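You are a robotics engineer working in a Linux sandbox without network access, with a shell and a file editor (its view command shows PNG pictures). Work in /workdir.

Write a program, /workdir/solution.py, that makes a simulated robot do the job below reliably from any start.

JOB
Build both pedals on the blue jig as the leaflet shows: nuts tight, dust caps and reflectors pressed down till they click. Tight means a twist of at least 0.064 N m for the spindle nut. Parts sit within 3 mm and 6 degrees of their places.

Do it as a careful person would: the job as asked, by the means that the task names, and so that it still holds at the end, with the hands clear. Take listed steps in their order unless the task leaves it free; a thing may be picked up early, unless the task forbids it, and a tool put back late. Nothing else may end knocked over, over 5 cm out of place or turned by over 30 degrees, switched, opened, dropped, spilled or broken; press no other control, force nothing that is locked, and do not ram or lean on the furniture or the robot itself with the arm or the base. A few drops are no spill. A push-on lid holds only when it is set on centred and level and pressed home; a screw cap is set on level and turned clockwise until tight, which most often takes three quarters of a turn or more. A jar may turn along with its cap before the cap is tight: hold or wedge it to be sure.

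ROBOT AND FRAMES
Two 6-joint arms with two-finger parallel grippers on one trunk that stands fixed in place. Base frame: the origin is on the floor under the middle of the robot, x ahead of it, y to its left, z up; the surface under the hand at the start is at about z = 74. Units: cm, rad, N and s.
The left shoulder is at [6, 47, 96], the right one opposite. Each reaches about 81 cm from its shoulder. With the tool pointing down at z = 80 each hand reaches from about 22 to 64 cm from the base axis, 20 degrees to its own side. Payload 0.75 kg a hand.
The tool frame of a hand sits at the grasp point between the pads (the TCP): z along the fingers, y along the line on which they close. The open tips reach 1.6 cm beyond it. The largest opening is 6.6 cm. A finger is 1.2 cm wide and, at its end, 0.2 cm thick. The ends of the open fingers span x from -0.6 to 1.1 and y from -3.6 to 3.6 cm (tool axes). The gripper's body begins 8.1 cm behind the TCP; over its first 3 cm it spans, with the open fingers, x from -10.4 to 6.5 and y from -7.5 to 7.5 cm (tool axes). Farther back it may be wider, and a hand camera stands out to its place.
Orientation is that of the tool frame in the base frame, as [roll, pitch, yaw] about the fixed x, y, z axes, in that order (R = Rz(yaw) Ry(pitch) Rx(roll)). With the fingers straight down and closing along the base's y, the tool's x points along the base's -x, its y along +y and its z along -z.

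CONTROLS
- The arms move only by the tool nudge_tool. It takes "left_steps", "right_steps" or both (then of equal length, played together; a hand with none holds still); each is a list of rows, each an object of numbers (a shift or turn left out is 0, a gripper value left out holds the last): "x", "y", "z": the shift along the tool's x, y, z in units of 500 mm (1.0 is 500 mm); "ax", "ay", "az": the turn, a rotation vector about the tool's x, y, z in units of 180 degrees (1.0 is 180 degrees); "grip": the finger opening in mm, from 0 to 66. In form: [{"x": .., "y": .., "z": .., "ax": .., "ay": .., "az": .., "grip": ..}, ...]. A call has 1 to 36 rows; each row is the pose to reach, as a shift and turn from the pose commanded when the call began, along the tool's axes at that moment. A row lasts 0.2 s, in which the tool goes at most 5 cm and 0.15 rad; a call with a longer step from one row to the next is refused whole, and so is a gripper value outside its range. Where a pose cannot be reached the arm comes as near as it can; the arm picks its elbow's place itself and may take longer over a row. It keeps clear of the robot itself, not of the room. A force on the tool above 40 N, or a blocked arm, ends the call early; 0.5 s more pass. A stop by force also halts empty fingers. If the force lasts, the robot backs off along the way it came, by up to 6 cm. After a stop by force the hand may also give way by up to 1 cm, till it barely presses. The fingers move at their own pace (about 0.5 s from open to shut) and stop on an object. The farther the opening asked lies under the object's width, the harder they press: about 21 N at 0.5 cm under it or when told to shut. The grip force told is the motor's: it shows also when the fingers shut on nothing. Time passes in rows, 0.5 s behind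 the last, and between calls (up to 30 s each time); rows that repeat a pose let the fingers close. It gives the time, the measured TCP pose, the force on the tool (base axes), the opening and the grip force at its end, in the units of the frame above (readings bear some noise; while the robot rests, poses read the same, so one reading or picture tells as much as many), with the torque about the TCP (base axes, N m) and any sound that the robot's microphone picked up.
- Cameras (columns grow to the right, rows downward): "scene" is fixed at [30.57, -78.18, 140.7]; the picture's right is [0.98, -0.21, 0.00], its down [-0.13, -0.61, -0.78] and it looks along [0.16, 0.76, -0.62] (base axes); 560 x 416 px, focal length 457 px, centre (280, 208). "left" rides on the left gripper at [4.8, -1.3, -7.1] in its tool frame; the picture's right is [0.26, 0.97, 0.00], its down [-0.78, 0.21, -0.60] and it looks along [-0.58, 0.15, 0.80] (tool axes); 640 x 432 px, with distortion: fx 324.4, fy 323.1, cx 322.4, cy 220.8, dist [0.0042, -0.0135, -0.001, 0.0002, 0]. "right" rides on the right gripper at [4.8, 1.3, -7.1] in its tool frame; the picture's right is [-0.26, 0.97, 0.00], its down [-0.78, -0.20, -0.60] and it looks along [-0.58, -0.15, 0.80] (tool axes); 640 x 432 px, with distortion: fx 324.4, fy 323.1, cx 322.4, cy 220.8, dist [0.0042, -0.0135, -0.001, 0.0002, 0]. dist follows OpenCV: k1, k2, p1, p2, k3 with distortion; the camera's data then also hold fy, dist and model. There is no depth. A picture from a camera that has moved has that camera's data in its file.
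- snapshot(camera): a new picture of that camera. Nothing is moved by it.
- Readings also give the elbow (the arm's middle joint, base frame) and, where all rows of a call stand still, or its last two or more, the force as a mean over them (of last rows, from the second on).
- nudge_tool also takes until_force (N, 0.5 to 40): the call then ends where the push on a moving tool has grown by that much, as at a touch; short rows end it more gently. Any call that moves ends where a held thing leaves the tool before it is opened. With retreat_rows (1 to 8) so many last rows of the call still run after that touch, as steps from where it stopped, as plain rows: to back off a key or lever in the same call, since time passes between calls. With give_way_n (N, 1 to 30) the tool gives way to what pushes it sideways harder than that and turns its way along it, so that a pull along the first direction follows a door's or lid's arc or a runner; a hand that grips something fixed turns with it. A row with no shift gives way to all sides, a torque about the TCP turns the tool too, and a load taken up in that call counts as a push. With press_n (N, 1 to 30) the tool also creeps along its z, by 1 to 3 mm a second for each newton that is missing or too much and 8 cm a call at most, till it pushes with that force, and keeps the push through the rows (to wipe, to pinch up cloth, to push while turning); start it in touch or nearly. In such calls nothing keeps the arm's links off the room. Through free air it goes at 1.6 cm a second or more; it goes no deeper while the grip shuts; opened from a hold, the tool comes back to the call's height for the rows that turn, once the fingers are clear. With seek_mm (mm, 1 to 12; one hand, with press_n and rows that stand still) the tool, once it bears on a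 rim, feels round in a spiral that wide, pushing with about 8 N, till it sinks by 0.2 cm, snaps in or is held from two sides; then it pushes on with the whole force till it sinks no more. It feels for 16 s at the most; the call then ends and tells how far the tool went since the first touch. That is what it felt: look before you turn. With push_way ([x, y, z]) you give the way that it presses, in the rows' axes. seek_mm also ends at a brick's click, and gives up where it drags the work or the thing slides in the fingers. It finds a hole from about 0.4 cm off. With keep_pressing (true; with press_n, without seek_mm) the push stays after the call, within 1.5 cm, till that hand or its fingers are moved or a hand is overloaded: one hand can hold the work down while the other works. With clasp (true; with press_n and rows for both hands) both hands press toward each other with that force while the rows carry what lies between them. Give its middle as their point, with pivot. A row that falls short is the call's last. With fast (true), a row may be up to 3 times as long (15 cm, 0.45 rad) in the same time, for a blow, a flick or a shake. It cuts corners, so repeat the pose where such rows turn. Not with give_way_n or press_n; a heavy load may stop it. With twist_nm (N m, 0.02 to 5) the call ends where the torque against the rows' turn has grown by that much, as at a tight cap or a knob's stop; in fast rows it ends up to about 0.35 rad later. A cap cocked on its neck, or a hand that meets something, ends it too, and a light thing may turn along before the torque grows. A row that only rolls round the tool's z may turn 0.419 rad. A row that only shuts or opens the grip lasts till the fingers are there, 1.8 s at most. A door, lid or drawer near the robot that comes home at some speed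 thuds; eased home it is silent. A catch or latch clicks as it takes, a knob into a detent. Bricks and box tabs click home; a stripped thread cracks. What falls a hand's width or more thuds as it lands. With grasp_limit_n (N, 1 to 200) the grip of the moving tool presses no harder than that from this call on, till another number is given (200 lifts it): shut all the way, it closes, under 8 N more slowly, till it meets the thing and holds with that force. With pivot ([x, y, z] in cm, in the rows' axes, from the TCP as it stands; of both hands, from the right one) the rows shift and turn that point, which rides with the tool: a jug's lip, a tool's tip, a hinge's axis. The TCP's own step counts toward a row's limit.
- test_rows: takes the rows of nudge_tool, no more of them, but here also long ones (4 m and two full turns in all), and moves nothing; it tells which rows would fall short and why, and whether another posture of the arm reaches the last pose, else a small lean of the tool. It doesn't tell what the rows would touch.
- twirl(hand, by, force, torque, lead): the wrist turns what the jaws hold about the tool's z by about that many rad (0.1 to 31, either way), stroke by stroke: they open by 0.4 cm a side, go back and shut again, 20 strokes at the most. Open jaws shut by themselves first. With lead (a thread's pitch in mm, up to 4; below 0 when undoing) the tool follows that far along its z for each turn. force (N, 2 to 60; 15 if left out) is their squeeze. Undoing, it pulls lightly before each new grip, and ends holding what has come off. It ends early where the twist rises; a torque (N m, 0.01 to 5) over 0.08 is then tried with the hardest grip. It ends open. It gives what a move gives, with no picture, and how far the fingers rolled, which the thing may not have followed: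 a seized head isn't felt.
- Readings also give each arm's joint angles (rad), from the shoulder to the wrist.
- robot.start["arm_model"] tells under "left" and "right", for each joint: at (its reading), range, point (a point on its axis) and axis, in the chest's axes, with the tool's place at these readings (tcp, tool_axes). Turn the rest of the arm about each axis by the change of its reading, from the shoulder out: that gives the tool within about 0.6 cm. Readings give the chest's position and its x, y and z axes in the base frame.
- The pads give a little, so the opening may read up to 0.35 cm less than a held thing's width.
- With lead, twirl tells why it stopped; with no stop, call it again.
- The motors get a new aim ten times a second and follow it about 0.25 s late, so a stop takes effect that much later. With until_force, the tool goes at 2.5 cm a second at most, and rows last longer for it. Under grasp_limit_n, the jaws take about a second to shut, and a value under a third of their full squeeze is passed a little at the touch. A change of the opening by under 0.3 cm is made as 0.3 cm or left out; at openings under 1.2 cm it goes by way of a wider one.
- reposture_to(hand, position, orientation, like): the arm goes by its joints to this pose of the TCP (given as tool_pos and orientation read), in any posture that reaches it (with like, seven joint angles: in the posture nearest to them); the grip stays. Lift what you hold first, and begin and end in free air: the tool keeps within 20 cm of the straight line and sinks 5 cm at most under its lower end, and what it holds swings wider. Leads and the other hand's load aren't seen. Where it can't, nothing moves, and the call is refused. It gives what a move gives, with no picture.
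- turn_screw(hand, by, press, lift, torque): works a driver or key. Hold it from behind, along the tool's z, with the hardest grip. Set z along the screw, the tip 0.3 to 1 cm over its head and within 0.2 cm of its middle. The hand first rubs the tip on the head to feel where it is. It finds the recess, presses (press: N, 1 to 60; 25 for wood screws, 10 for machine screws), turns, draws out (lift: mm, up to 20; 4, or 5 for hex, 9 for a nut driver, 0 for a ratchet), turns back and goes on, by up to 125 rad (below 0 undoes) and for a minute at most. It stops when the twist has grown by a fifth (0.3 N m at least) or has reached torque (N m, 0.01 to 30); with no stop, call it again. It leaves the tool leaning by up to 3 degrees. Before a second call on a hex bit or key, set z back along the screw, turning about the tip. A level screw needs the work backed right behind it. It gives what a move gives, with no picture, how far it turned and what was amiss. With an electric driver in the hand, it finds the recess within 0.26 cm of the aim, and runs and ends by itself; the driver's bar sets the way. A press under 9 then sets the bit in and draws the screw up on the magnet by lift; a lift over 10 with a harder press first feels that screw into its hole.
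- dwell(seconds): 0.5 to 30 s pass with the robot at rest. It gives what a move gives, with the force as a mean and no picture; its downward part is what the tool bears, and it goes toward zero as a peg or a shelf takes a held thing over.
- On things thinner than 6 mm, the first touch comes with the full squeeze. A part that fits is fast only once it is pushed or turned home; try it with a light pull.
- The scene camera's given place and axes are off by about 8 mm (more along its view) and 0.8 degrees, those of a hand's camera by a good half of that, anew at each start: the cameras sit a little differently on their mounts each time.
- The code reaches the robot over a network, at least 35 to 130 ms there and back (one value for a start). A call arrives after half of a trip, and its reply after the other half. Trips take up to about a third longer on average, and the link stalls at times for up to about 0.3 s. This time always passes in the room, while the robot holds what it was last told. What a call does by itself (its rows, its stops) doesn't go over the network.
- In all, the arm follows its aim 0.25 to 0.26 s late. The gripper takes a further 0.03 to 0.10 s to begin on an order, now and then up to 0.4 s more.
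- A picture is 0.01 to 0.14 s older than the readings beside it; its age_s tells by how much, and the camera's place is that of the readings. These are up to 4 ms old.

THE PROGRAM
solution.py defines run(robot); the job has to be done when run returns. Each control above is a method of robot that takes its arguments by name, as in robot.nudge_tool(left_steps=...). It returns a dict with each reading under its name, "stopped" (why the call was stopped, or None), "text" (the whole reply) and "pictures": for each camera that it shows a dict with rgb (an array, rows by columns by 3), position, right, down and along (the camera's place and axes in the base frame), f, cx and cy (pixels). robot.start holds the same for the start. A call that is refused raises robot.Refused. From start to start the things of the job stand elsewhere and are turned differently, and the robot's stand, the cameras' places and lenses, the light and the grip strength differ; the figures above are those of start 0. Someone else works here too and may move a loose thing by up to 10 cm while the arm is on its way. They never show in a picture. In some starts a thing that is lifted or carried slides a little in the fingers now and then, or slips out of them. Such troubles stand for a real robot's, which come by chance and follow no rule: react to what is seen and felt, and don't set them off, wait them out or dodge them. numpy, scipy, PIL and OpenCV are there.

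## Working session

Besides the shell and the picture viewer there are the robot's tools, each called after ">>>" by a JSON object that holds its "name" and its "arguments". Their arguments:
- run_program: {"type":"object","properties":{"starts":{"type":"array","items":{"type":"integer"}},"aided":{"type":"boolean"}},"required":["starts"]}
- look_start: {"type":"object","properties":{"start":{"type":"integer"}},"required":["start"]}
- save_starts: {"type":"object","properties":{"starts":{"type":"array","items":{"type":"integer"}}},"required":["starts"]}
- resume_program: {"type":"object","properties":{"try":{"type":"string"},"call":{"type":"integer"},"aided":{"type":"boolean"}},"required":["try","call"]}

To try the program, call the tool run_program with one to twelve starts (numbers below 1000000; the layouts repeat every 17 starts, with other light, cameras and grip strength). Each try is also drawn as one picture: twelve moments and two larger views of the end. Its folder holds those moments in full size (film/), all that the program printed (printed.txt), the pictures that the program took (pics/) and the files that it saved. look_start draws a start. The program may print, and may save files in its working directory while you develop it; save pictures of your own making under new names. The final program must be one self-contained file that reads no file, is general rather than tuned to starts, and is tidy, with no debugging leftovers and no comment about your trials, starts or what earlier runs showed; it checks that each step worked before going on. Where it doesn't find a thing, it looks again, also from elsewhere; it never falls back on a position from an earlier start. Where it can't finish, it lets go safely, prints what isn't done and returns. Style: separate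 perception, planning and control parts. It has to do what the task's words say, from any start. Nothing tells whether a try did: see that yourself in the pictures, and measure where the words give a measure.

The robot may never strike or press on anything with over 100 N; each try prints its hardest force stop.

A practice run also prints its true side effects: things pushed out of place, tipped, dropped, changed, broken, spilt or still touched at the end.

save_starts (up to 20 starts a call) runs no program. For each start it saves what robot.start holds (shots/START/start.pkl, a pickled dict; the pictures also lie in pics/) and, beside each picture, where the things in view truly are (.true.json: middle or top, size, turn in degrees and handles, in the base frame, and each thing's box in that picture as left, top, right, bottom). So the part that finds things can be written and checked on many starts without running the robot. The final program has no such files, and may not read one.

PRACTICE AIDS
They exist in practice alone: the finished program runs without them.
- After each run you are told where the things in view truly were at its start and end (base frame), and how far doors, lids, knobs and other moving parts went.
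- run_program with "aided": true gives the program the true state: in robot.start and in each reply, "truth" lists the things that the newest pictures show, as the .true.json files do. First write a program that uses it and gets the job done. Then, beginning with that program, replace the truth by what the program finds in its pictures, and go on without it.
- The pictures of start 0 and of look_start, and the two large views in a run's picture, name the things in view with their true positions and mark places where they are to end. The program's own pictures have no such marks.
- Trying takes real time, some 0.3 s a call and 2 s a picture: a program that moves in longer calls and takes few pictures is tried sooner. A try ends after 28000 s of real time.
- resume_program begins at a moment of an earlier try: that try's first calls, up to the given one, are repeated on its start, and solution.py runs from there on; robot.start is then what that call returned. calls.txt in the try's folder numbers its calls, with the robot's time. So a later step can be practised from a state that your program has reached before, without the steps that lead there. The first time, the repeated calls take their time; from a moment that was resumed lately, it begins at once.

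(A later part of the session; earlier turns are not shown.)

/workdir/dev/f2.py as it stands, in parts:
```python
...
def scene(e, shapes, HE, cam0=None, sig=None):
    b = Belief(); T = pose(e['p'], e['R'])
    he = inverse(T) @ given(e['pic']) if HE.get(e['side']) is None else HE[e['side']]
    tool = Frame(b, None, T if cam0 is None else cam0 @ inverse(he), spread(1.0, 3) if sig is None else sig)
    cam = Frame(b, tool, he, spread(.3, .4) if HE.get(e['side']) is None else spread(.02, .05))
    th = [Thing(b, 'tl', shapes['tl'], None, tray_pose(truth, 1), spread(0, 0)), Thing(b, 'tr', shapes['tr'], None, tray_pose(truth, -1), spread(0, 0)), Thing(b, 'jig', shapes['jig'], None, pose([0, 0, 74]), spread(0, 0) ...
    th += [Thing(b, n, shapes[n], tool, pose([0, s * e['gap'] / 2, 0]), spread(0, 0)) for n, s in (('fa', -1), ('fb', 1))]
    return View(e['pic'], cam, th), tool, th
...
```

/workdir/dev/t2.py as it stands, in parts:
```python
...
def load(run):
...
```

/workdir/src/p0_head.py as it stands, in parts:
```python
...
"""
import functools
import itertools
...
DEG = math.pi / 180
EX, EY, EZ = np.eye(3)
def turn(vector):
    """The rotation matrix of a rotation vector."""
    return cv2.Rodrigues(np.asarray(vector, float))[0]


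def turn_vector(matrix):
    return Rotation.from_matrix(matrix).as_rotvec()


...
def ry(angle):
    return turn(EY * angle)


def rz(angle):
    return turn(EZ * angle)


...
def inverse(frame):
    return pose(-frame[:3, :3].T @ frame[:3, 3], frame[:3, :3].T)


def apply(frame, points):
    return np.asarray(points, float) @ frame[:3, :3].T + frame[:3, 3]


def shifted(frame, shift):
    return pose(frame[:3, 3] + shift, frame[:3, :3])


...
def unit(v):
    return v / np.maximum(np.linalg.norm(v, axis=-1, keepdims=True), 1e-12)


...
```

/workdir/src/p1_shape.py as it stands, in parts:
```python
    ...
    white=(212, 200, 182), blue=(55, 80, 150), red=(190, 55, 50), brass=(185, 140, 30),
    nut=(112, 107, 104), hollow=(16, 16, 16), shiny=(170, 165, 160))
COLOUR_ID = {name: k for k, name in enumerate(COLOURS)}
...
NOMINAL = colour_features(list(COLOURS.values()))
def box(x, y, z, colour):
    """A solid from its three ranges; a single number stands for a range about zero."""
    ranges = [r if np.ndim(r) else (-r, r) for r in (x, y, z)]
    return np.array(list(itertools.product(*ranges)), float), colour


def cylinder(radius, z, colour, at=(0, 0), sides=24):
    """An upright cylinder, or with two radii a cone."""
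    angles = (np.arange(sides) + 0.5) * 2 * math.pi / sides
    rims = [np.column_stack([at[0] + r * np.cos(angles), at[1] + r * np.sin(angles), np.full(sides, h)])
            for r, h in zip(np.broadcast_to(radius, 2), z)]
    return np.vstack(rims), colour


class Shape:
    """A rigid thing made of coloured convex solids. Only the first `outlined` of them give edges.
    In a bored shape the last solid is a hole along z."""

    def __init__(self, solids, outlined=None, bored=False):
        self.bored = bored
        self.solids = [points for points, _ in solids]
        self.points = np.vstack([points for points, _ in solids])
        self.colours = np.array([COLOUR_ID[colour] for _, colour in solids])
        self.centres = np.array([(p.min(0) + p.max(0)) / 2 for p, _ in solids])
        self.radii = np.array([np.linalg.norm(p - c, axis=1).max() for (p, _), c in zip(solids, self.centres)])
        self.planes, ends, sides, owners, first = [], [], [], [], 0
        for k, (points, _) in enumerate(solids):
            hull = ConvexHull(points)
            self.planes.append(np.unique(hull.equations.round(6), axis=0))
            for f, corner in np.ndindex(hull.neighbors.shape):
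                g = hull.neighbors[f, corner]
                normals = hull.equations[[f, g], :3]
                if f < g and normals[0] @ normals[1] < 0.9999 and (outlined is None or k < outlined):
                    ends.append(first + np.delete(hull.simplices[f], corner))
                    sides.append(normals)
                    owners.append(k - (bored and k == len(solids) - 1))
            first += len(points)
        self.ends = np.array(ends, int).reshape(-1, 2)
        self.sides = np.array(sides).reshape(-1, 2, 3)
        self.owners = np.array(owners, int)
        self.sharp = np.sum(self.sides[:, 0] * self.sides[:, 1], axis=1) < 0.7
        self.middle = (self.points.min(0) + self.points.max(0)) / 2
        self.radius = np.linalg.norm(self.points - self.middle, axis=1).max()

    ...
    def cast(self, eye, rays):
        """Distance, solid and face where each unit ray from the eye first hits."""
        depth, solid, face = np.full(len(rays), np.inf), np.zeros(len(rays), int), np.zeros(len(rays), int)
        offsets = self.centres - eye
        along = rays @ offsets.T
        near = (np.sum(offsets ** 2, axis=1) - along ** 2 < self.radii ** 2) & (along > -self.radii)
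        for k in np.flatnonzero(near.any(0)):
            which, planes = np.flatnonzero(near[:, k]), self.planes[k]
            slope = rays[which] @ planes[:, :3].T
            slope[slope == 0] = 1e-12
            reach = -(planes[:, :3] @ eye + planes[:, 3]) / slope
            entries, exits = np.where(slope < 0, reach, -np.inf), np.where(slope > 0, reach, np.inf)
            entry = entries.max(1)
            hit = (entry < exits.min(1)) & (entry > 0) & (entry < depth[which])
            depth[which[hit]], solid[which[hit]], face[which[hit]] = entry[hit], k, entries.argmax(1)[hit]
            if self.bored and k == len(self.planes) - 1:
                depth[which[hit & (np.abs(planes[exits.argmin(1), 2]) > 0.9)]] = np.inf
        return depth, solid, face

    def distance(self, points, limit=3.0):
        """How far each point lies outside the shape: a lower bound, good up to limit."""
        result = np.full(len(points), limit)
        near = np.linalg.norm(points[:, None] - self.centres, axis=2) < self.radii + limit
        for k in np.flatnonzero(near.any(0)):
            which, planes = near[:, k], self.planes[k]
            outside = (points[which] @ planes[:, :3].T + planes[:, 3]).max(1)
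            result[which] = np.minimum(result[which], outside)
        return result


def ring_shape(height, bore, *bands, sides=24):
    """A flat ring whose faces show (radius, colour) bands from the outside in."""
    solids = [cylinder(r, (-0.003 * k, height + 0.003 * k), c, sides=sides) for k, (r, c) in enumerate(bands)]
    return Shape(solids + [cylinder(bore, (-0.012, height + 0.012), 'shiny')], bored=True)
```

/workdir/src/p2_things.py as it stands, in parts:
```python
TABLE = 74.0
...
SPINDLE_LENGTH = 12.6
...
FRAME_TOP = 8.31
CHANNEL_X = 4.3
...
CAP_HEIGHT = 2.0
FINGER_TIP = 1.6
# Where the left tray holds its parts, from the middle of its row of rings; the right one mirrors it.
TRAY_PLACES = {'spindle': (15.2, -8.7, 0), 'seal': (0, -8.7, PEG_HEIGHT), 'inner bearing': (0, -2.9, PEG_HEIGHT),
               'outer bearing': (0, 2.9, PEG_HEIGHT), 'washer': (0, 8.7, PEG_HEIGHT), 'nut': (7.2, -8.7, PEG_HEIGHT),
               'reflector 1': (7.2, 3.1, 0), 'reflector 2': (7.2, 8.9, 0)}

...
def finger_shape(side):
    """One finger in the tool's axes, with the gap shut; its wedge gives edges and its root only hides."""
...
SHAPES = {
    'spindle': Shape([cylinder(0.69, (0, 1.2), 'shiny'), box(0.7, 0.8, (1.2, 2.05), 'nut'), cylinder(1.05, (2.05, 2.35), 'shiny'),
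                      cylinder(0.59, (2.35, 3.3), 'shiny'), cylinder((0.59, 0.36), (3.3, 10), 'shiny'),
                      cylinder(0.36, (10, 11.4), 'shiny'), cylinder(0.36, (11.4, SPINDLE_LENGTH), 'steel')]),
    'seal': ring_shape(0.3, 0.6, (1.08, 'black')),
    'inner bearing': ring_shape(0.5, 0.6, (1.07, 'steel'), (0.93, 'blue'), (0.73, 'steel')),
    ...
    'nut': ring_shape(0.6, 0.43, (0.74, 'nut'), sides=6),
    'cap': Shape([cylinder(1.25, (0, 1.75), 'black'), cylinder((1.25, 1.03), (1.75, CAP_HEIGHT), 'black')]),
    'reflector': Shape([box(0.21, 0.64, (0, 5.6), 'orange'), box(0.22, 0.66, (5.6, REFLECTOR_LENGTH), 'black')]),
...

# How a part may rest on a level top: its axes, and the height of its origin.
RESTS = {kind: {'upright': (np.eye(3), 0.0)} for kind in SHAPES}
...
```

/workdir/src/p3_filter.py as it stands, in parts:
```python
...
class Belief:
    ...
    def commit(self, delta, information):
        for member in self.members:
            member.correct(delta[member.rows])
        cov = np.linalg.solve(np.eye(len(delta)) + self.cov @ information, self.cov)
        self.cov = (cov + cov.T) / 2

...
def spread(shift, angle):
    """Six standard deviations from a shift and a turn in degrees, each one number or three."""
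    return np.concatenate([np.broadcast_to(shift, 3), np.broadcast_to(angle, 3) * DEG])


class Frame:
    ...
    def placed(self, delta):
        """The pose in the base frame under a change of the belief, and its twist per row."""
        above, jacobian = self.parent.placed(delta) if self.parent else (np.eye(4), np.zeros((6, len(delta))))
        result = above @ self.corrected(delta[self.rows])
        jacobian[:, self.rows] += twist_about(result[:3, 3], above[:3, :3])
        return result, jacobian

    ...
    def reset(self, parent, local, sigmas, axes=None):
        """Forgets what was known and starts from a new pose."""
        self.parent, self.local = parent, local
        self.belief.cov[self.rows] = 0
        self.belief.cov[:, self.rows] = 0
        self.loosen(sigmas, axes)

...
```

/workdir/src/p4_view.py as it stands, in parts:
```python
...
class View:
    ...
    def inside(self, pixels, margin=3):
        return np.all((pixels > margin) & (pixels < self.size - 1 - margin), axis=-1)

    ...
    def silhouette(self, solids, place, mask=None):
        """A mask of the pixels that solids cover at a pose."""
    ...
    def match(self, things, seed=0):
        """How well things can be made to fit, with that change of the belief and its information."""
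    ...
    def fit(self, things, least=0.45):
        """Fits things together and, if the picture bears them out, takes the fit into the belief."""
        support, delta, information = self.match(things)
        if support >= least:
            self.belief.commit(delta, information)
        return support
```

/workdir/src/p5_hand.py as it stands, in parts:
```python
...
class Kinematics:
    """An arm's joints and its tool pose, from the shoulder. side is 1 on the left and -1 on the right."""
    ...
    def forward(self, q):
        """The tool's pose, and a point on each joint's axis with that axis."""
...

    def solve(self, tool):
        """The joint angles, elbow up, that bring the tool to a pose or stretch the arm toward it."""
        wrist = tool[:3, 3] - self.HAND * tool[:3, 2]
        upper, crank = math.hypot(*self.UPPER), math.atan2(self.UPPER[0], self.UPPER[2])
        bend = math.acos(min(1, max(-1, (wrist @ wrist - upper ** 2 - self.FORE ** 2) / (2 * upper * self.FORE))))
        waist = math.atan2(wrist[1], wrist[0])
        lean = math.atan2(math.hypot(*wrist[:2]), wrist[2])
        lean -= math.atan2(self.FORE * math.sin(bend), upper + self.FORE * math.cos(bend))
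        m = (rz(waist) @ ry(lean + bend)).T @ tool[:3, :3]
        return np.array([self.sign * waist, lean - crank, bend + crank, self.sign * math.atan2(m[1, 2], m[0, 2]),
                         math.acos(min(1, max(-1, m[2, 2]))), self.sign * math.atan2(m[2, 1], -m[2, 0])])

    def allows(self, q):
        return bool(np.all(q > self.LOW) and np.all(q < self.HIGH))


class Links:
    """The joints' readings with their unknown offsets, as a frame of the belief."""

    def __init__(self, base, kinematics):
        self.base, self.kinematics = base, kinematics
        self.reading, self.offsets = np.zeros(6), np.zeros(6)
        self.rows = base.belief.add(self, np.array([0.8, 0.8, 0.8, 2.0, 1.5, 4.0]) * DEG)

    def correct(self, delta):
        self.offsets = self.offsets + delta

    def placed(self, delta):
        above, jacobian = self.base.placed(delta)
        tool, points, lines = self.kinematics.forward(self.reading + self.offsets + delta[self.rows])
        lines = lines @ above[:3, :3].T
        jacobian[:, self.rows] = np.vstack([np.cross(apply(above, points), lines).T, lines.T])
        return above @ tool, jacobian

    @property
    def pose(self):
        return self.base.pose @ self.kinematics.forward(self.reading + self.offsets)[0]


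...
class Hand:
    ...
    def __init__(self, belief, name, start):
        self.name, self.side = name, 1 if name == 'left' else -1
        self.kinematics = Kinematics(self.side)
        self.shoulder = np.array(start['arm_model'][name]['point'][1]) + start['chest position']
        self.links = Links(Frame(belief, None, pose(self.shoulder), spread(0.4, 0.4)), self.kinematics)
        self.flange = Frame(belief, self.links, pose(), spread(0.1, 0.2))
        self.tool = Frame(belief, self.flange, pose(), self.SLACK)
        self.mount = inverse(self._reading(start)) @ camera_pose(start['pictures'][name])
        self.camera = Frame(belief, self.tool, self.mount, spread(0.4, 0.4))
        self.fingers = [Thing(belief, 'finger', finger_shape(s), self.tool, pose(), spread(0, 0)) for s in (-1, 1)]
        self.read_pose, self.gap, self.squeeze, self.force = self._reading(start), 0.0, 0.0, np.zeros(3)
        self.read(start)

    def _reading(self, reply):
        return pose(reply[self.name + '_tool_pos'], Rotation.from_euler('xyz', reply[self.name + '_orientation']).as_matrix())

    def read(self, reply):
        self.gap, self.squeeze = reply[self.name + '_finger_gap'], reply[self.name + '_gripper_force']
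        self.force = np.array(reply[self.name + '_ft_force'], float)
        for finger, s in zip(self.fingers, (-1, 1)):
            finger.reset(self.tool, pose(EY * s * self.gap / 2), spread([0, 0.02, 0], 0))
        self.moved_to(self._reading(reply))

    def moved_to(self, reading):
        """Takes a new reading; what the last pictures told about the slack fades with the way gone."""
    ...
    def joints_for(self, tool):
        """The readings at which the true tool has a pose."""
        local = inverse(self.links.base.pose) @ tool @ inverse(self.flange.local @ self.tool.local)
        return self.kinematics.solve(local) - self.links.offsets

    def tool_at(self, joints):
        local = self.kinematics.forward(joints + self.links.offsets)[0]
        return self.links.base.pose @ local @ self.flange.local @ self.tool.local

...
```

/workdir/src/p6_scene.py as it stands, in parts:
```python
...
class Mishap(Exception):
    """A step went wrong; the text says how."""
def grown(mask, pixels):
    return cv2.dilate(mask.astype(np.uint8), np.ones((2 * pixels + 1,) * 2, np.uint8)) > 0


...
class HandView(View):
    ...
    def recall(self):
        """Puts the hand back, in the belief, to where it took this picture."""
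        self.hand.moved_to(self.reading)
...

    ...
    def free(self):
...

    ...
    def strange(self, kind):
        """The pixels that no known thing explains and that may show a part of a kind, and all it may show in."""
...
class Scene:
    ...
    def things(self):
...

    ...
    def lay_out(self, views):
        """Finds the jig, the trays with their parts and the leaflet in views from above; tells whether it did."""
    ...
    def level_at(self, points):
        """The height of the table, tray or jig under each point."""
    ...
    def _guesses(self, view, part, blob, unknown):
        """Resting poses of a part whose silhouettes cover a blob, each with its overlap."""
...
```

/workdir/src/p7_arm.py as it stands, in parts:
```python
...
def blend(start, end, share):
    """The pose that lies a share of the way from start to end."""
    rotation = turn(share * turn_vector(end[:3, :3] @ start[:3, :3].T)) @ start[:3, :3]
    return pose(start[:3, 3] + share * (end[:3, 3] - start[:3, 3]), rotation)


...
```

```bash
cd /workdir; python - <<'E'
import re
def sub(f,a,b,n=1):
    s=open(f).read(); assert a in s,(f,a); open(f,'w').write(s.replace(a,b,n))
sub('src/p1_shape.py','''        return result


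def ring_shape''','''        return result

    def surface(self, spacing):
        """Points all over the solids, about a spacing apart, with all their corners."""
        steps = [np.linspace(0, 1, math.ceil(4 * radius / spacing) + 1) for radius in self.radii]
        points = np.vstack([np.array([(u, v, 1 - u - v) for u in step for v in step if u + v < 1.001]) @ solid[face]
                            for solid, step in zip(self.solids, steps) for face in ConvexHull(solid).simplices])
        return np.vstack([self.points, points[np.unique(np.round(points / spacing), axis=0, return_index=True)[1]]])


def ring_shape''')
sub('src/p2_things.py',"""cylinder((1.25, 1.03), (1.75, CAP_HEIGHT), 'black')]),""","""cylinder((1.25, 1.03), (1.75, CAP_HEIGHT), 'black'),
                  cylinder(1.0, (-0.003, 0.1), 'hollow')], outlined=2),""")
sub('src/p1_shape.py',"hollow=(16, 16, 16)","hollow=(14, 14, 14)")
open('src/p4_view.py','a').write('')
sub('src/p4_view.py','''            self.belief.commit(delta, information)
        return support
''','''            self.belief.commit(delta, information)
        return support

    def likeness(self, thing, delta):
        """How well the light and shade within a thing agree with its model, lit from above."""
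        place = self.camera.pose @ inverse(self.camera.placed(delta)[0]) @ thing.placed(delta)[0]
        pixels = np.argwhere(cv2.erode(self.silhouette(thing.shape.solids, place), np.ones((3, 3), np.uint8)))
        pixels = pixels[::len(pixels) // 600 + 1]
        _, owner, solid, face, colour = self.cast(pixels[:, ::-1].astype(float), delta)
        own = owner == self.things.index(thing)
        if own.sum() < 20:
            return 0.0
        upward = np.array([thing.shape.planes[s][f, :3] for s, f in zip(solid[own], face[own])]) @ place[2, :3]
        errors = self.features[(*pixels[own].T, 0)] - NOMINAL[colour[own], 0] - 0.17 * upward
        return math.exp(-np.mean(np.abs(errors - np.median(errors))) / 0.07)
''')
E
cat > dev/t4.py <<'E'
import sys; sys.path.insert(0,'dev')
from t2 import *
for n in sys.argv[1:]:
    sc,views,truth=load(f'034_start{n}'); sc.lay_out(views); part=sc.kits[1][-1]
    for t in truth:
        if t['name'].endswith('cap'):
            for v in views:
                p=v.recall().pixels(np.array(t['centre'],float))
                if v.inside(p,25) and v.free[int(p[1]),int(p[0])] and (apply(inverse(v.camera.pose),t['centre'])[2]>0):
                    part.state='lost'; v.things=sc.things+v.hand.fingers; mask,unknown=v.strange('cap')
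                    count, labels, sizes, centres = cv2.connectedComponentsWithStats(grown(mask, 2).astype(np.uint8))
                    k=1+np.argmin(np.linalg.norm(centres[1:]-p,axis=1)) if count>1 else 0
                    if not k or np.linalg.norm(centres[k]-p)>25: print(n,t['centre'],'no blob'); continue
                    G=sc._guesses(v,part,mask&(labels==k),unknown); v.things=sc.things+[part]+v.hand.fingers; out=''
                    for name in RESTS['cap']:
                        g=[g for g in G if g[1]==name][:1]
                        for s in (spread([.4,.4,.04],[1,1,8]),spread([.5,.5,.4],12)):
                            if g: part.reset(None,g[0][2],s); sup,d,_=v.match([part]); out+=f' {name[:3]} {g[0][0]:.2f} {sup:.2f} {v.likeness(part,d):.2f} |'
                    print(n,t['tilt'],out)
E
export OMP_NUM_THREADS=1 OPENBLAS_NUM_THREADS=1; (python dev/t4.py 0 2 5 > tmp/t2a.txt 2>&1 &) ; python dev/t4.py 6 7 8 > tmp/t2b.txt 2>&1; sleep 5; cat tmp/t2a.txt tmp/t2b.txt
```

```text
0 0  upr 0.79 0.93 0.49 | upr 0.79 0.93 0.47 | lyi 0.82 0.91 0.41 | lyi 0.82 0.92 0.36 | inv 0.79 0.91 0.09 | inv 0.79 0.92 0.09 |
0 0  upr 0.94 0.92 0.65 | upr 0.94 0.90 0.69 | lyi 0.94 0.88 0.16 | lyi 0.94 0.89 0.15 | inv 0.93 0.89 0.20 | inv 0.93 0.91 0.18 |
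2 0  upr 0.96 0.92 0.67 | upr 0.96 0.91 0.66 | lyi 0.95 0.88 0.27 | lyi 0.95 0.91 0.22 | inv 0.96 0.91 0.11 | inv 0.96 0.91 0.11 |
2 0  upr 0.40 0.84 0.41 | upr 0.40 0.83 0.43 | lyi 0.45 0.63 0.32 | lyi 0.45 0.50 0.34 | inv 0.40 0.82 0.11 | inv 0.40 0.85 0.10 |
2 0  upr 0.96 0.91 0.67 | upr 0.96 0.92 0.67 | lyi 0.94 0.91 0.23 | lyi 0.94 0.91 0.22 | inv 0.95 0.91 0.15 | inv 0.95 0.91 0.14 |
2 0  upr 0.16 0.75 0.60 | upr 0.16 0.73 0.60 | lyi 0.23 0.54 0.36 | lyi 0.23 0.75 0.47 |
2 0  upr 0.97 0.91 0.57 | upr 0.97 0.92 0.58 | lyi 0.95 0.90 0.24 | lyi 0.95 0.91 0.24 | inv 0.97 0.91 0.12 | inv 0.97 0.91 0.11 |
5 0  upr 0.96 0.91 0.62 | upr 0.96 0.92 0.63 | lyi 0.94 0.89 0.26 | lyi 0.94 0.91 0.19 | inv 0.97 0.91 0.10 | inv 0.97 0.92 0.11 |
5 0  upr 0.96 0.91 0.66 | upr 0.96 0.91 0.66 | lyi 0.90 0.80 0.32 | lyi 0.90 0.85 0.27 | inv 0.96 0.91 0.14 | inv 0.96 0.91 0.14 |
5 0  upr 0.95 0.93 0.48 | upr 0.95 0.93 0.48 | lyi 0.95 0.94 0.41 | lyi 0.95 0.93 0.34 | inv 0.95 0.93 0.09 | inv 0.95 0.93 0.09 |
5 0  upr 0.96 0.91 0.64 | upr 0.96 0.92 0.65 | lyi 0.95 0.91 0.20 | lyi 0.95 0.91 0.20 | inv 0.95 0.91 0.17 | inv 0.95 0.91 0.16 |
5 0  upr 0.97 0.91 0.44 | upr 0.97 0.92 0.45 | lyi 0.96 0.91 0.27 | lyi 0.96 0.91 0.26 | inv 0.97 0.91 0.09 | inv 0.97 0.91 0.10 |
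5 180  upr 0.94 0.91 0.07 | upr 0.94 0.90 0.07 | lyi 0.93 0.91 0.02 | lyi 0.93 0.91 0.02 | inv 0.94 0.91 0.29 | inv 0.94 0.91 0.28 |
5 180  upr 0.89 0.88 0.09 | upr 0.89 0.90 0.09 | lyi 0.92 0.78 0.10 | lyi 0.92 0.78 0.11 | inv 0.91 0.88 0.30 | inv 0.91 0.88 0.31 |
5 180  upr 0.94 0.85 0.14 | upr 0.94 0.86 0.22 | lyi 0.90 0.61 0.14 | lyi 0.90 0.68 0.13 | inv 0.95 0.78 0.21 | inv 0.95 0.90 0.24 |
5 180  upr 0.98 0.90 0.09 | upr 0.98 0.89 0.09 | lyi 0.92 0.82 0.09 | lyi 0.92 0.87 0.10 | inv 0.98 0.91 0.21 | inv 0.98 0.90 0.21 |
6 [51.5, -10.6, 75.4] no blob
6 156  upr 0.18 0.77 0.19 | upr 0.18 0.72 0.20 | lyi 0.22 0.45 0.13 | lyi 0.22 0.81 0.18 | inv 0.18 0.84 0.17 | inv 0.18 0.87 0.23 |
6 156  upr 0.47 0.63 0.06 | upr 0.47 0.59 0.08 | lyi 0.59 0.62 0.10 | lyi 0.59 0.61 0.10 | inv 0.48 0.59 0.14 | inv 0.48 0.64 0.11 |
7 0  upr 0.87 0.93 0.60 | upr 0.87 0.93 0.60 | lyi 0.91 0.91 0.25 | lyi 0.91 0.92 0.24 | inv 0.87 0.92 0.12 | inv 0.87 0.92 0.11 |
7 0  upr 0.95 0.91 0.66 | upr 0.95 0.90 0.62 | lyi 0.91 0.86 0.58 | lyi 0.91 0.84 0.54 | inv 0.95 0.91 0.13 | inv 0.95 0.91 0.14 |
7 0  upr 0.90 0.91 0.68 | upr 0.90 0.92 0.62 | lyi 0.90 0.86 0.58 | lyi 0.90 0.87 0.55 | inv 0.90 0.91 0.14 | inv 0.90 0.91 0.14 |
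7 0  upr 0.76 0.91 0.40 | upr 0.76 0.93 0.39 | lyi 0.85 0.62 0.35 | lyi 0.85 0.69 0.27 | inv 0.73 0.91 0.06 | inv 0.73 0.91 0.06 |
7 0  upr 0.93 0.90 0.60 | upr 0.93 0.89 0.58 | lyi 0.91 0.88 0.17 | lyi 0.91 0.88 0.18 | inv 0.91 0.86 0.21 | inv 0.91 0.86 0.21 |
7 0  upr 0.95 0.92 0.70 | upr 0.95 0.91 0.69 | lyi 0.93 0.83 0.30 | lyi 0.93 0.89 0.23 | inv 0.95 0.92 0.15 | inv 0.95 0.91 0.15 |
7 0  upr 0.93 0.90 0.65 | upr 0.93 0.90 0.65 | lyi 0.94 0.86 0.26 | lyi 0.94 0.88 0.23 | inv 0.93 0.90 0.13 | inv 0.93 0.90 0.13 |
7 0  upr 0.97 0.91 0.73 | upr 0.97 0.93 0.73 | lyi 0.94 0.91 0.28 | lyi 0.94 0.92 0.20 | inv 0.97 0.92 0.13 | inv 0.97 0.92 0.14 |
7 0  upr 0.97 0.92 0.64 | upr 0.97 0.91 0.63 | lyi 0.95 0.92 0.55 | lyi 0.95 0.91 0.53 | inv 0.97 0.91 0.13 | inv 0.97 0.91 0.12 |
8 [45.4, -1.0, 75.0] no blob
8 [45.4, -1.0, 75.0] no blob
8 0  upr 0.90 0.88 0.22 | upr 0.90 0.90 0.21 | lyi 0.91 0.57 0.15 | lyi 0.91 0.64 0.16 | inv 0.89 0.88 0.03 | inv 0.89 0.87 0.04 |
```

```bash
cd /workdir; python - <<'E'
import re
def sub(f,a,b,n=1):
    s=open(f).read(); assert a in s,(f,a); open(f,'w').write(s.replace(a,b,n))
sub('src/p1_shape.py','''    In a bored shape the last solid is a hole along z."""

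    def __init__(self, solids, outlined=None, bored=False):
        self.bored = bored''','''    With a bore, 'through' or 'blind', the last solid is a hole along z."""

    def __init__(self, solids, outlined=None, bore=None):
        self.bore = bore''')
sub('src/p1_shape.py',"owners.append(k - (bored and k == len(solids) - 1))","owners.append(k - bool(bore and k == len(solids) - 1))")
sub('src/p1_shape.py','''            depth[which[hit]], solid[which[hit]], face[which[hit]] = entry[hit], k, entries.argmax(1)[hit]
            if self.bored and k == len(self.planes) - 1:
                depth[which[hit & (np.abs(planes[exits.argmin(1), 2]) > 0.9)]] = np.inf
''','''            if self.bore and k == len(self.planes) - 1:
                passing = hit & (np.abs(planes[exits.argmin(1), 2]) > 0.9)
                depth[which[passing & (self.bore == 'through')]] = np.inf
                hit &= ~passing
            depth[which[hit]], solid[which[hit]], face[which[hit]] = entry[hit], k, entries.argmax(1)[hit]
''')
sub('src/p1_shape.py',"'shiny')], bored=True)","'shiny')], bore='through')")
sub('src/p2_things.py',"cylinder(1.0, (-0.003, 0.1), 'hollow')], outlined=2),","cylinder(1.03, (-0.003, 1.8), 'hollow')], outlined=2, bore='blind'),")
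sub('src/p1_shape.py',"hollow=(14, 14, 14)","hollow=(4, 4, 4)")
# vectorised IK
s=open('src/p5_hand.py').read()
a=s.index('    def solve(self, tool):'); b=s.index('class Links')
s=s[:a]+'''    def solve(self, tool):
        """The joint angles, elbow up, that bring the tool to a pose, or to each of many, or stretch the arm toward it."""
        x, y, z = np.moveaxis(tool[..., :3, 3] - self.HAND * tool[..., :3, 2], -1, 0)
        upper, crank = math.hypot(*self.UPPER), math.atan2(self.UPPER[0], self.UPPER[2])
        bend = np.arccos(np.clip((x * x + y * y + z * z - upper ** 2 - self.FORE ** 2) / (2 * upper * self.FORE), -1, 1))
        waist = np.arctan2(y, x)
        lean = np.arctan2(np.hypot(x, y), z) - np.arctan2(self.FORE * np.sin(bend), upper + self.FORE * np.cos(bend))
        (cw, cp), (sw, sp) = np.cos([waist, lean + bend]), np.sin([waist, lean + bend])
        forearm = np.array([[cw * cp, sw * cp, -sp], [-sw, cw, 0 * cw], [cw * sp, sw * sp, cp]])
        m = np.einsum('ij...,...jk->ik...', forearm, tool[..., :3, :3])
        return np.stack([self.sign * waist, lean - crank, bend + crank, self.sign * np.arctan2(m[1, 2], m[0, 2]),
                         np.arccos(np.clip(m[2, 2], -1, 1)), self.sign * np.arctan2(m[2, 1], -m[2, 0])], -1)

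    def allows(self, q):
        return np.all((q > self.LOW) & (q < self.HIGH), axis=-1)


'''+s[b:]
s=s.replace('''        self.moved_to(self._reading(reply))

''','''        self.latest = self._reading(reply)
        self.moved_to(self.latest)

''')
s=s.replace("self.read_pose, self.gap, self.squeeze, self.force = self._reading(start), 0.0, 0.0, np.zeros(3)",
"self.read_pose = self.latest = self._reading(start)\n        self.gap, self.squeeze, self.force, self.torque = 0.0, 0.0, np.zeros(3), np.zeros(3)")
s=s.replace("self.force = np.array(reply[self.name + '_ft_force'], float)","self.force, self.torque = (np.array(reply[self.name + key], float) for key in ('_ft_force', '_torque'))")
open('src/p5_hand.py','w').write(s)
E
git mv 2>/dev/null; mv src/p7_arm.py src/p8_arm.py
cat > dev/t5.py <<'E'
import sys; sys.path.insert(0,'dev')
from lib import *
# window grasp: finger clearance against the body
body=SHAPES['body']; F=[Shape([(s,'finger')]).surface(.08) for s in [finger_shape(k).solids[0] for k in (-1,1)]]
for theta in (45,50,55,60,65,70,-45,-50,-55,-60,-65,-70):
  best=[]
  for G in ([.3,0,1.25],[.3,0,1.1],[.3,0,.95]):
    res=[]
    for z in np.arange(4.9,6.5,.1):
        R=rz(90*DEG)@ry(math.pi-theta*DEG); T=pose(np.array([0,0,z])-R@G,R)
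        P=np.vstack([apply(T,f+[0,s*gap/2,0]) for f,s in zip(F,(-1,1)) for gap in (1.85,3.3)])
        bars=Shape([(s,'green') for s in body.solids[6:]])
        res.append((round(float(bars.distance(P).min()),2),round(float(z),1)))
    best.append(max(res))
  print(theta,best)
E
python dev/t5.py
```

```text
45 [(-0.27, 4.9), (-0.29, 4.9), (-0.33, 4.9)]
50 [(-0.21, 5.3), (-0.26, 5.3), (-0.28, 5.3)]
55 [(-0.1, 5.4), (-0.17, 5.5), (-0.2, 5.5)]
60 [(-0.01, 5.5), (-0.07, 5.5), (-0.09, 5.5)]
65 [(0.07, 5.6), (0.04, 5.6), (-0.0, 5.6)]
70 [(0.14, 5.7), (0.11, 5.7), (0.08, 5.7)]
-45 [(-0.15, 5.3), (-0.2, 5.4), (-0.22, 5.4)]
-50 [(-0.06, 5.5), (-0.08, 5.5), (-0.13, 5.5)]
-55 [(0.04, 5.5), (0.01, 5.6), (-0.02, 5.6)]
-60 [(0.13, 5.6), (0.07, 5.6), (0.05, 5.7)]
-65 [(0.2, 5.7), (0.19, 5.7), (0.13, 5.7)]
-70 [(0.27, 5.7), (0.25, 5.8), (0.22, 5.8)]
```

```bash
cd /workdir; cat > src/p7_plan.py <<'E'
# ======================================================================================
# Planning: how parts are held and where they go
# ======================================================================================

def tool_axes(azimuth, lean):
    """Fingers that lean from straight down toward an azimuth. The camera rides below them and sees
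    the work from the side; with a lean under zero it rides above them and sees the work from the top."""
    return rz(azimuth + math.pi * (lean < 0)) @ ry(math.pi - lean)


PAD = np.array([(x, 0, FINGER_TIP - back) for back in np.arange(0, 3, 0.04)
                for x in np.arange(-0.17 - 0.35 * back, 0.83 + 0.11 * back, 0.04)])


def pad_point(axes, depth):
    """The middle of the pads at a depth over their lowest corner, in the tool's frame."""
    heights = PAD @ axes[2]
    return PAD[np.abs(heights - heights.min() - depth) < 0.04].mean(0)


# The tool's pose on a part, the point held, and by how much the closing fingers turn the part.
Grasp = collections.namedtuple('Grasp', 'tool point width opening skew cost')


def grasps(point, width, opening, depth, leans, azimuths=(0,), skews=(0,), cost=0.0):
    """Grasps of a point from many ways, in degrees; with no depth, by the very ends of the fingers."""
    result = []
    for lean, sign, azimuth, skew in itertools.product(leans, (1, -1), azimuths, skews):
        axes = tool_axes((azimuth + skew) * DEG, sign * lean * DEG)
        pad = pad_point(axes * np.sign(90 - lean), depth) if depth else np.array([0.3, 0, 1.2])
        result.append(Grasp(pose(point - axes @ pad, axes), np.array(point, float), width, opening, skew * DEG,
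                            cost + (skew / 14) ** 2))
    return result


LEANS = (26, 33, 40, 47, 54)
GRASPS = {
    'spindle': grasps((0, 0, 4.2), 1.12, 3.0, 1.15, (35, 42, 49, 55), range(0, 180, 10)),
    'seal': grasps((0, 0, 0.15), 2.1, 3.4, 0.55, LEANS),
    'inner bearing': grasps((0, 0, 0.25), 2.14, 3.4, 0.65, LEANS),
    'outer bearing': grasps((0, 0, 0.25), 1.62, 3.0, 0.5, LEANS),
    'washer': grasps((0, 0, 0.1), 1.6, 3.0, 0.45, LEANS),
    'nut': grasps((0, 0, 0.3), 1.3, 2.8, 0.5, LEANS, (30,), (0, 10, -10, 20, -20)),
    'cap': grasps((0, 0, 1.1), 2.5, 4.0, 0.7, (*LEANS, 61, 68, 126, 133, 140)),
    'reflector': (grasps((0, 0, 5.7), 0.44, 2.4, 0.6, (24, 30, 36, 42, 48, 54), (90,))
                  + grasps((0, 0, 5.6), 1.3, 2.8, 0.5, (38, 45, 52), cost=3)),
    'body': (grasps((0, 0, 8.0), 2.04, 4.5, 1.1, (12, *LEANS, 61), skews=(0, 10, -10, 20, -20))
             + grasps((2.6, 0, 7.9), 1.98, 4.5, 0.9, (*LEANS, 61), (0, 180), (0, 10, -10, 20, -20), cost=2)
             + grasps((0, 0, 8.65), 2.06, 3.4, 0.22, (40, 47, 54, 61, 68), range(40, 150, 10), cost=4)
             + grasps((0, 0, 5.7), 1.82, 3.2, None, (58, 64, 70), (90,), cost=7))}
GRIP_LIMITS = {'seal': 8, 'cap': 22}

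# The heights of a part's foot where it meets what takes it, where it is surely in, where it is let go
# and where it then rests; how far off centre it may be; the lean that shows the work best, and the
# cost of leaning the other way.
Fit = collections.namedtuple('Fit', 'entry deep release seat snug lean other_way')
FITS = {
    'spindle': Fit(1.9, 0.45, 0.05, 0.0, 0.3, 35, 4),
    'seal': Fit(SPINDLE_LENGTH, 4.0, 2.9, 2.35, 0.4, 33, 4),
    'inner bearing': Fit(SPINDLE_LENGTH, 4.2, 3.15, 2.65, 0.4, 33, 4),
    'body': Fit(SPINDLE_LENGTH, 2.98, 2.7, 2.65, 0.4, 36, 1),
    'outer bearing': Fit(SPINDLE_LENGTH, 12.3, 11.85, 10.97, 0.15, -33, 12),
    'washer': Fit(SPINDLE_LENGTH, 12.3, 11.95, 11.45, 0.15, -33, 12),
    'nut': Fit(SPINDLE_LENGTH, 12.75, 11.9, 12.45, 0.07, -33, 12),
    'cap': Fit(SPINDLE_LENGTH, 11.8, 10.9, 11.45, 0.1, -33, 3),
    'reflector': Fit(FRAME_TOP, 4.3, 3.4, 2.6, 0.4, 42, 5)}


class Place:
    """Where a part of a kind belongs on a pedal; reflectors have one at each end of the body."""

    def __init__(self, pedal, kind, part, end=0):
        self.pedal, self.kind, self.part, self.end, self.fit = pedal, kind, part, end, FITS[kind]
        self.yaws = np.arange(0, {'body': 180, 'nut': 60}.get(kind, 1), 10) * DEG
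        self.done = False

    def __str__(self):
        return f"the {'left' if self.pedal.side > 0 else 'right'} pedal's {self.kind}"

    @property
    def base(self):
        return self.pedal.body if self.end else self.pedal.sway

    def local(self, height, yaw=0.0):
        return pose((self.end * CHANNEL_X, 0, height), rz(yaw))

    def pose(self, height, yaw=0.0):
        return self.base.pose @ self.local(height, yaw)


# ======================================================================================
# Planning: reach, room and ways
# ======================================================================================

def gripper_points(side):
    """Points on the gripper's bar, housing and cameras, in the tool's frame."""
    def prism(half, corners):
        return np.array([(x, y, z) for y in (-half, half) for x, z in corners], float), 'black'

    return Shape([box((-3.2, 2.9), 7.6, (-11.1, -8.1), 'black'), box(3, 4, (-23, -11.1), 'black'),
                  prism(2.3, ((-10.5, -9.4), (-6.4, -11.3), (-11.7, -12), (-7.6, -13.9))),
                  prism(2, ((-7, -11.5), (-7.6, -13.9), (-2.5, -11.5), (-2.5, -15))),
                  box((3.9, 6.5), (-1.3 * side - 1.2, -1.3 * side + 1.2), (-9.3, -6.7), 'black')]).surface(1.1)


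GRIPPER = {side: gripper_points(side) for side in (1, -1)}
FINGER = finger_shape(1).surface(0.7)
STAND_OFF = 7.0
LIFT = 2.6


@functools.cache
def load_points(kind):
    return SHAPES[kind].surface(0.9)


def raised(tools, height):
    """One pose or many, moved up."""
    result = np.array(tools)
    result[..., 2, 3] += height
    return result


def backed(tools, way):
    """One pose of the tool or many, drawn back along the fingers."""
    return tools @ pose(-way * EZ)


def blend(start, end, share):
    """The pose that lies a share of the way from start to end."""
    rotation = turn(share * turn_vector(end[:3, :3] @ start[:3, :3].T)) @ start[:3, :3]
    return pose(start[:3, 3] + share * (end[:3, 3] - start[:3, 3]), rotation)


def steps_between(start, end, shift, angle):
    """How many steps of a shift and an angle at most lie between two poses, as a fraction."""
    far = np.linalg.norm(end[:3, 3] - start[:3, 3]) / shift
    return max(far, np.linalg.norm(turn_vector(end[:3, :3] @ start[:3, :3].T)) / angle)


def straight(hand, start, end, step):
    """Joint readings along the straight way of the true tool from one pose to another."""
    count = max(1, math.ceil(steps_between(start, end, step, step * 0.045)))
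    return [hand.joints_for(blend(start, end, (k + 1) / count)) for k in range(count)]


def paced(hand, corners, step):
    """Joint readings through others, with even steps of the tool that start and end gently."""
    fine = np.vstack([np.linspace(a, b, math.ceil(np.abs(b - a).max() / 0.06) + 2)[:-1]
                      for a, b in zip(corners, corners[1:])] + [corners[-1]])
    tools = [hand.tool_at(q) for q in fine]
    way = np.cumsum([0] + [steps_between(a, b, step, 0.135) + 1e-9 for a, b in zip(tools, tools[1:])])
    count = math.ceil(way[-1]) + 1
    steps = np.minimum(1, np.minimum(np.arange(count) + 1, count - np.arange(count)) / 2)
    marks = np.cumsum(steps) * way[-1] / steps.sum()
    return list(np.column_stack([np.interp(marks, way, column) for column in fine.T]))


# The first leg of a part's way: who takes it how, where it goes, and whether that is its place.
Leg = collections.namedtuple('Leg', 'cost hand grasp target final')


class Planner:
    """Weighs poses by how easily an arm reaches them and how much room they leave."""

    REGRASP = 9.0

    def __init__(self, scene):
        self.scene = scene

    @staticmethod
    def strain(hand, runs):
        """The cost of holding each run of tool poses (poses by runs): a stretched arm or straight wrist is unsteady."""
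        q = hand.joints_for(np.asarray(runs))
        cost = (0.89 / np.maximum(q[..., 2], 0.1)) ** 5 + (0.25 / np.maximum(q[..., 4], 0.01)) ** 2
        cost += (np.maximum(np.abs(q[..., 3]) - 1.4, 0) / 0.7) ** 2 + (np.maximum(np.abs(q[..., 5]) - 2.5, 0) / 0.35) ** 2
        smooth = np.abs(np.diff(q, axis=0)).max(axis=(0, -1), initial=0) < 1.4
        return np.where(hand.kinematics.allows(q).all(0) & smooth, (cost.max(0) + cost[0]) / 2, np.inf)

    @staticmethod
    def _points(hand, tool, gap, load):
        """Points on the gripper with the forearm, and on the fingers with their load."""
        elbow, wrist = hand.kinematics.forward(hand.joints_for(tool))[1][2:4] + hand.shoulder
        forearm = np.linspace(wrist, elbow, 12)[:, None] + 4.5 * np.vstack([np.eye(3), -np.eye(3)])
        tips = [(FINGER + gap / 2 * EY) * [1, side, 1] for side in (1, -1)]
        tips += [apply(load.local, load_points(load.name))] if load else []
        return np.vstack([apply(tool, GRIPPER[hand.side]), *forearm]), apply(tool, np.vstack(tips))

    def room(self, hand, tool, gap, load=None, skip=None):
        """How far the gripper, and how far the fingers with their load, stay from everything else."""
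        bulk, tips = self._points(hand, tool, gap, load)
        points = np.vstack([bulk, tips])
        free = np.concatenate([bulk[:, 2], tips[:, 2] + 0.5]) - self.scene.floor
        for thing in self.scene.things:
            if thing is not skip and thing.parent is not hand.tool:
                local = apply(inverse(thing.pose), points)
                near = np.linalg.norm(local - thing.shape.middle, axis=1) < thing.shape.radius + 3
                if near.any():
                    free[near] = np.minimum(free[near], thing.shape.distance(local[near]))
        return free[:len(bulk)].min(), free[len(bulk):].min()

    def crowding(self, hand, tools, gap, skip=None):
        """The cost of the least room at some poses."""
        cost = 0.0
        for tool in tools:
            bulk, tips = self.room(hand, tool, gap, skip=skip)
            if bulk < 0.3 or tips < -0.1:
                return np.inf
            cost = max(cost, (max(1.6 - bulk, 0) / 0.5) ** 2 + (max(0.5 - tips, 0) / 0.3) ** 2)
        return cost

    def choose(self, runs, costs, gap, hands=None, skip=None):
        """The cost, hand and index of the best of many runs of tool poses (poses by runs)."""
        hands, runs, best = hands or self.scene.hands, np.asarray(runs), (np.inf, None, None)
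        totals = np.array([self.strain(hand, runs) + costs for hand in hands])
        for h, k in zip(*np.unravel_index(np.argsort(totals, axis=None)[:300], totals.shape)):
            if totals[h, k] >= best[0] - 0.2:
                break
            total = totals[h, k] + self.crowding(hands[h], runs[:, k], gap, skip)
            best = (total, hands[h], k) if total < best[0] else best
        if best[1] is None:
            raise Mishap('neither hand gets there')
        return best

    def _aloft(self, hand, tool, height, gap, load):
        """A pose raised until nothing hangs under a height, and drawn in as far as the arm needs."""
        tool = raised(tool, max(0, height - np.vstack(self._points(hand, tool, gap, load))[:, 2].min()))
        wrist = tool[:3, 3] - Kinematics.HAND * tool[:3, 2] - hand.shoulder
        excess = np.hypot(*wrist[:2]) - math.sqrt(max(58.8 ** 2 - wrist[2] ** 2, 400))
        return shifted(tool, -max(excess, 0) * unit(wrist * [1, 1, 0]))

    def route(self, hand, target, gap, load=None):
        """Joint readings on the lowest way to a pose that keeps well clear of everything."""
        start, best = hand.tool.pose, (-np.inf, None)
        ends = [(end[:3, 3], min(self.room(hand, end, gap, load)) - 0.3) for end in (start, target)]
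        for height in (0, 80, 85, 91, 94, 98, 102):
            first, last = (self._aloft(hand, end, height, gap, load) if height else end for end in (start, target))
            rise = [hand.joints, *straight(hand, start, first, 2)]
            drop = [hand.joints_for(last), *straight(hand, last, target, 2)]
            if not hand.kinematics.allows(np.array([rise[-1], drop[0]])).all() and height:
                continue
            legs = ((rise, 3.0), ([rise[-1], drop[0]], 4.2), (drop, 3.0))
            path = [q for corners, step in legs if np.abs(corners[-1] - corners[0]).max() > 0.004
                    for q in paced(hand, corners, step)] or drop[-1:]
            margin = np.inf
            for tool in map(hand.tool_at, path):
                need = min(2.2, *(room + 0.25 * np.linalg.norm(tool[:3, 3] - at) for at, room in ends))
                margin = min(margin, min(self.room(hand, tool, gap, load)) - need)
                if margin < best[0]:
                    break
            best = max(best, (margin, path), key=lambda pair: pair[0])
            if margin >= 0:
                break
        if best[0] < -1.7:
            raise Mishap('no free way leads there')
        return best[1]

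    def vantage(self, point, distance, sight=-EZ, hands=None):
        """A hand and a pose from which its camera sees a point, about along a line of sight."""
        options = []
        for hand in hands or self.scene.hands:
            axes = [tool_axes(azimuth * DEG, lean * DEG) for azimuth in range(-120, 121, 12) for lean in range(-59, 45, 8)]
            cameras = np.array([pose(axes=one) for one in axes]) @ hand.mount
            tools = np.array([pose(point - distance * camera[:3, 2] - camera[:3, 3], one) for camera, one in zip(cameras, axes)])
            costs = 30 * (1 - cameras[:, :3, 2] @ unit(sight)) + 0.3 * np.abs(hand.joints_for(tools) - hand.joints).max(1)
            with contextlib.suppress(Mishap):
                cost, _, k = self.choose([tools], costs, 6.6, [hand])
                options.append((cost, hand, tools[k]))
        if not options:
            raise Mishap('neither hand gets a view there')
        return min(options, key=lambda option: option[0])[1:]

    def _rests(self, part):
        """Poses in which a part may be set down on clear spots of the table."""
        grid = np.array([(x, y, TABLE + 0.3) for x in np.arange(29.0, 52) for y in np.arange(-54.0, 55)])
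        reach = max(part.shape.radius, 2.0) + 2.5
        for thing in self.scene.things:
            if thing is not part:
                grid = grid[thing.shape.distance(apply(inverse(thing.pose), grid), reach) >= reach]
        spots = {tuple(grid[np.argmin(np.linalg.norm(grid[:, :2] - wish, axis=1)), :2])
                 for wish in ((34, 0), (41, 0), (38, 9), (38, -9), (48, 48), (48, -48)) if len(grid)}
        return [pose(np.array([*spot, TABLE + height]) - rz(yaw) @ axes @ part.shape.middle * [1, 1, 0], rz(yaw) @ axes)
                for spot in sorted(spots) for axes, height in RESTS[part.name].values()
                if part.name != 'body' or axes[2, 2] > 0.5
                for yaw in np.arange(0, 360 if abs(axes[2, 2]) < 0.5 else PERIODS.get(part.name, 1), 20) * DEG]

    def grasp_pose(self, part_pose, grasp):
        """The tool's pose for a grasp, raised where the fingertips would dig into what lies under the part."""
        tool = part_pose @ grasp.tool
        level = self.scene.level_at(apply(part_pose, [grasp.point]))[0]
        return raised(tool, max(0, level + 0.06 - apply(tool, PAD)[:, 2].min()))

    def plan(self, place, direct=False):
        """The first leg of the best way to bring a part to its place, if need be by setting it down in between."""
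        leg = self._search(place, [])
        if leg.cost > self.REGRASP + 5 and not direct:
            leg = self._search(place, self._rests(place.part))
        if leg.hand is None:
            raise Mishap(f'no grasp takes the {place.kind} to its place')
        return leg

    def _search(self, place, rests):
        """Finds the cheapest chain of grasps over a part's poses; room is only checked along chains that look best."""
        part, fit, hands = place.part, place.fit, self.scene.hands
        holds = GRASPS[part.name] + ([part.grasp._replace(tool=inverse(part.local))] if part.state == 'held' else [])
        spins = np.array([pose(axes=rz(yaw * DEG)) for yaw in range(0, 360, PERIODS.get(part.name, 10))])
        poses, stops = np.array([part.pose, *rests, *(place.pose(fit.release + 0.4, yaw) for yaw in place.yaws)]), len(rests) + 1
        tools = poses[:, None, None] @ (spins @ np.array([hold.tool for hold in holds])[:, None])
        rises = np.where(np.arange(len(poses)) < stops, LIFT, fit.entry + 0.8 - fit.release)

        tilt, slope = np.arccos(np.clip(-tools[..., 2, 2], -1, 1)) / DEG, np.abs(tools[..., 2, 1])
        attitude = (np.maximum(tilt - 45, 0) / 15) ** 2 + (slope / 0.2) ** 2
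        attitude[stops:] = ((tilt[stops:] - abs(fit.lean)) / 14) ** 2 + fit.other_way * (tools[stops:, ..., 2, 0] * fit.lean > 0)
        attitude[stops:] += (part.name == 'body') * np.abs(place.yaws - math.pi / 2)[:, None, None]
        attitude[1:stops] += self.REGRASP
        usable = (tilt < 74) & (slope < 0.45)
        cost = np.full((len(hands), *usable.shape), np.inf)
        some = tools[usable]
        for h, hand in enumerate(hands):
            runs = [backed(some, STAND_OFF), some, raised(some, rises[np.nonzero(usable)[0]])]
            cost[h][usable] = self.strain(hand, runs[1:]) + attitude[usable] + 0.1 * self.strain(hand, runs[:2])
        checked = np.zeros(cost.shape, bool)
        if part.state == 'held':
            cost[:, 0], checked[:, 0] = np.inf, True
            cost[hands.index(part.holder), 0, -1, 0] = 0

        for _ in range(600):
            chain, total = self._cheapest(cost, stops, np.array([hold.cost for hold in holds]))
            fresh = [index for index in chain if not checked[index]]
            if not fresh:
                break
            for h, p, g, s in fresh:
                tool = self.grasp_pose(poses[p] @ spins[s], holds[g]) if p < stops else tools[p, g, s]
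                run = [tool, backed(tool, STAND_OFF / 2), backed(tool, STAND_OFF), raised(tool, rises[p] / 2), raised(tool, rises[p])]
                cost[h, p, g, s] += self.crowding(hands[h], run, holds[g].opening - 0.4 * (p > 0), part)
                checked[h, p, g, s] = True
        if fresh or not chain:
            return Leg(np.inf, None, None, None, False)
        (h, _, g, s), (_, p, _, t) = chain[:2]
        grasp = holds[g]._replace(tool=spins[s] @ holds[g].tool, point=apply(spins[s], holds[g].point))
        return Leg(total, hands[h], grasp, tools[p, g, t] @ inverse(grasp.tool), p >= stops)

    @staticmethod
    def _cheapest(cost, stops, grasp_costs):
        """The indices (hand, pose, grasp, spin) of takes and puts from the first pose to a pose beyond stops, and their cost."""
        least, value = cost.min(3), np.where(np.arange(cost.shape[1]) < stops, np.inf, 0)
        for _ in range(3 if stops > 1 else 1):
            onward = (least + value[:, None])[:, 1:].min(1) + grasp_costs
            value[:stops] = (least[:, :stops] + onward[:, None]).min(axis=(0, 2))
        chain, p = [], 0
        while p < stops and np.isfinite(value[0]) and len(chain) < 8:
            h, g = np.unravel_index(np.argmin(least[:, p] + onward), onward.shape)
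            following = 1 + np.argmin((least[h, :, g] + value)[1:])
            chain += [(h, at, g, np.argmin(cost[h, at, g])) for at in (p, following)]
            p = following
        return chain, value[0]
E
python - <<'E'
def sub(f,a,b,n=1):
    s=open(f).read(); assert a in s,(f,a); open(f,'w').write(s.replace(a,b,n))
sub('/workdir/src/p0_head.py','import functools','import collections\nimport contextlib\nimport functools')
sub('/workdir/src/p2_things.py','''# How a part may rest''','''# The least turn about z, in degrees, after which a part looks the same; the others are round.
PERIODS = {'spindle': 180, 'nut': 60, 'reflector': 180, 'body': 180}

# How a part may rest''')
E
```

```text
(no output)
```

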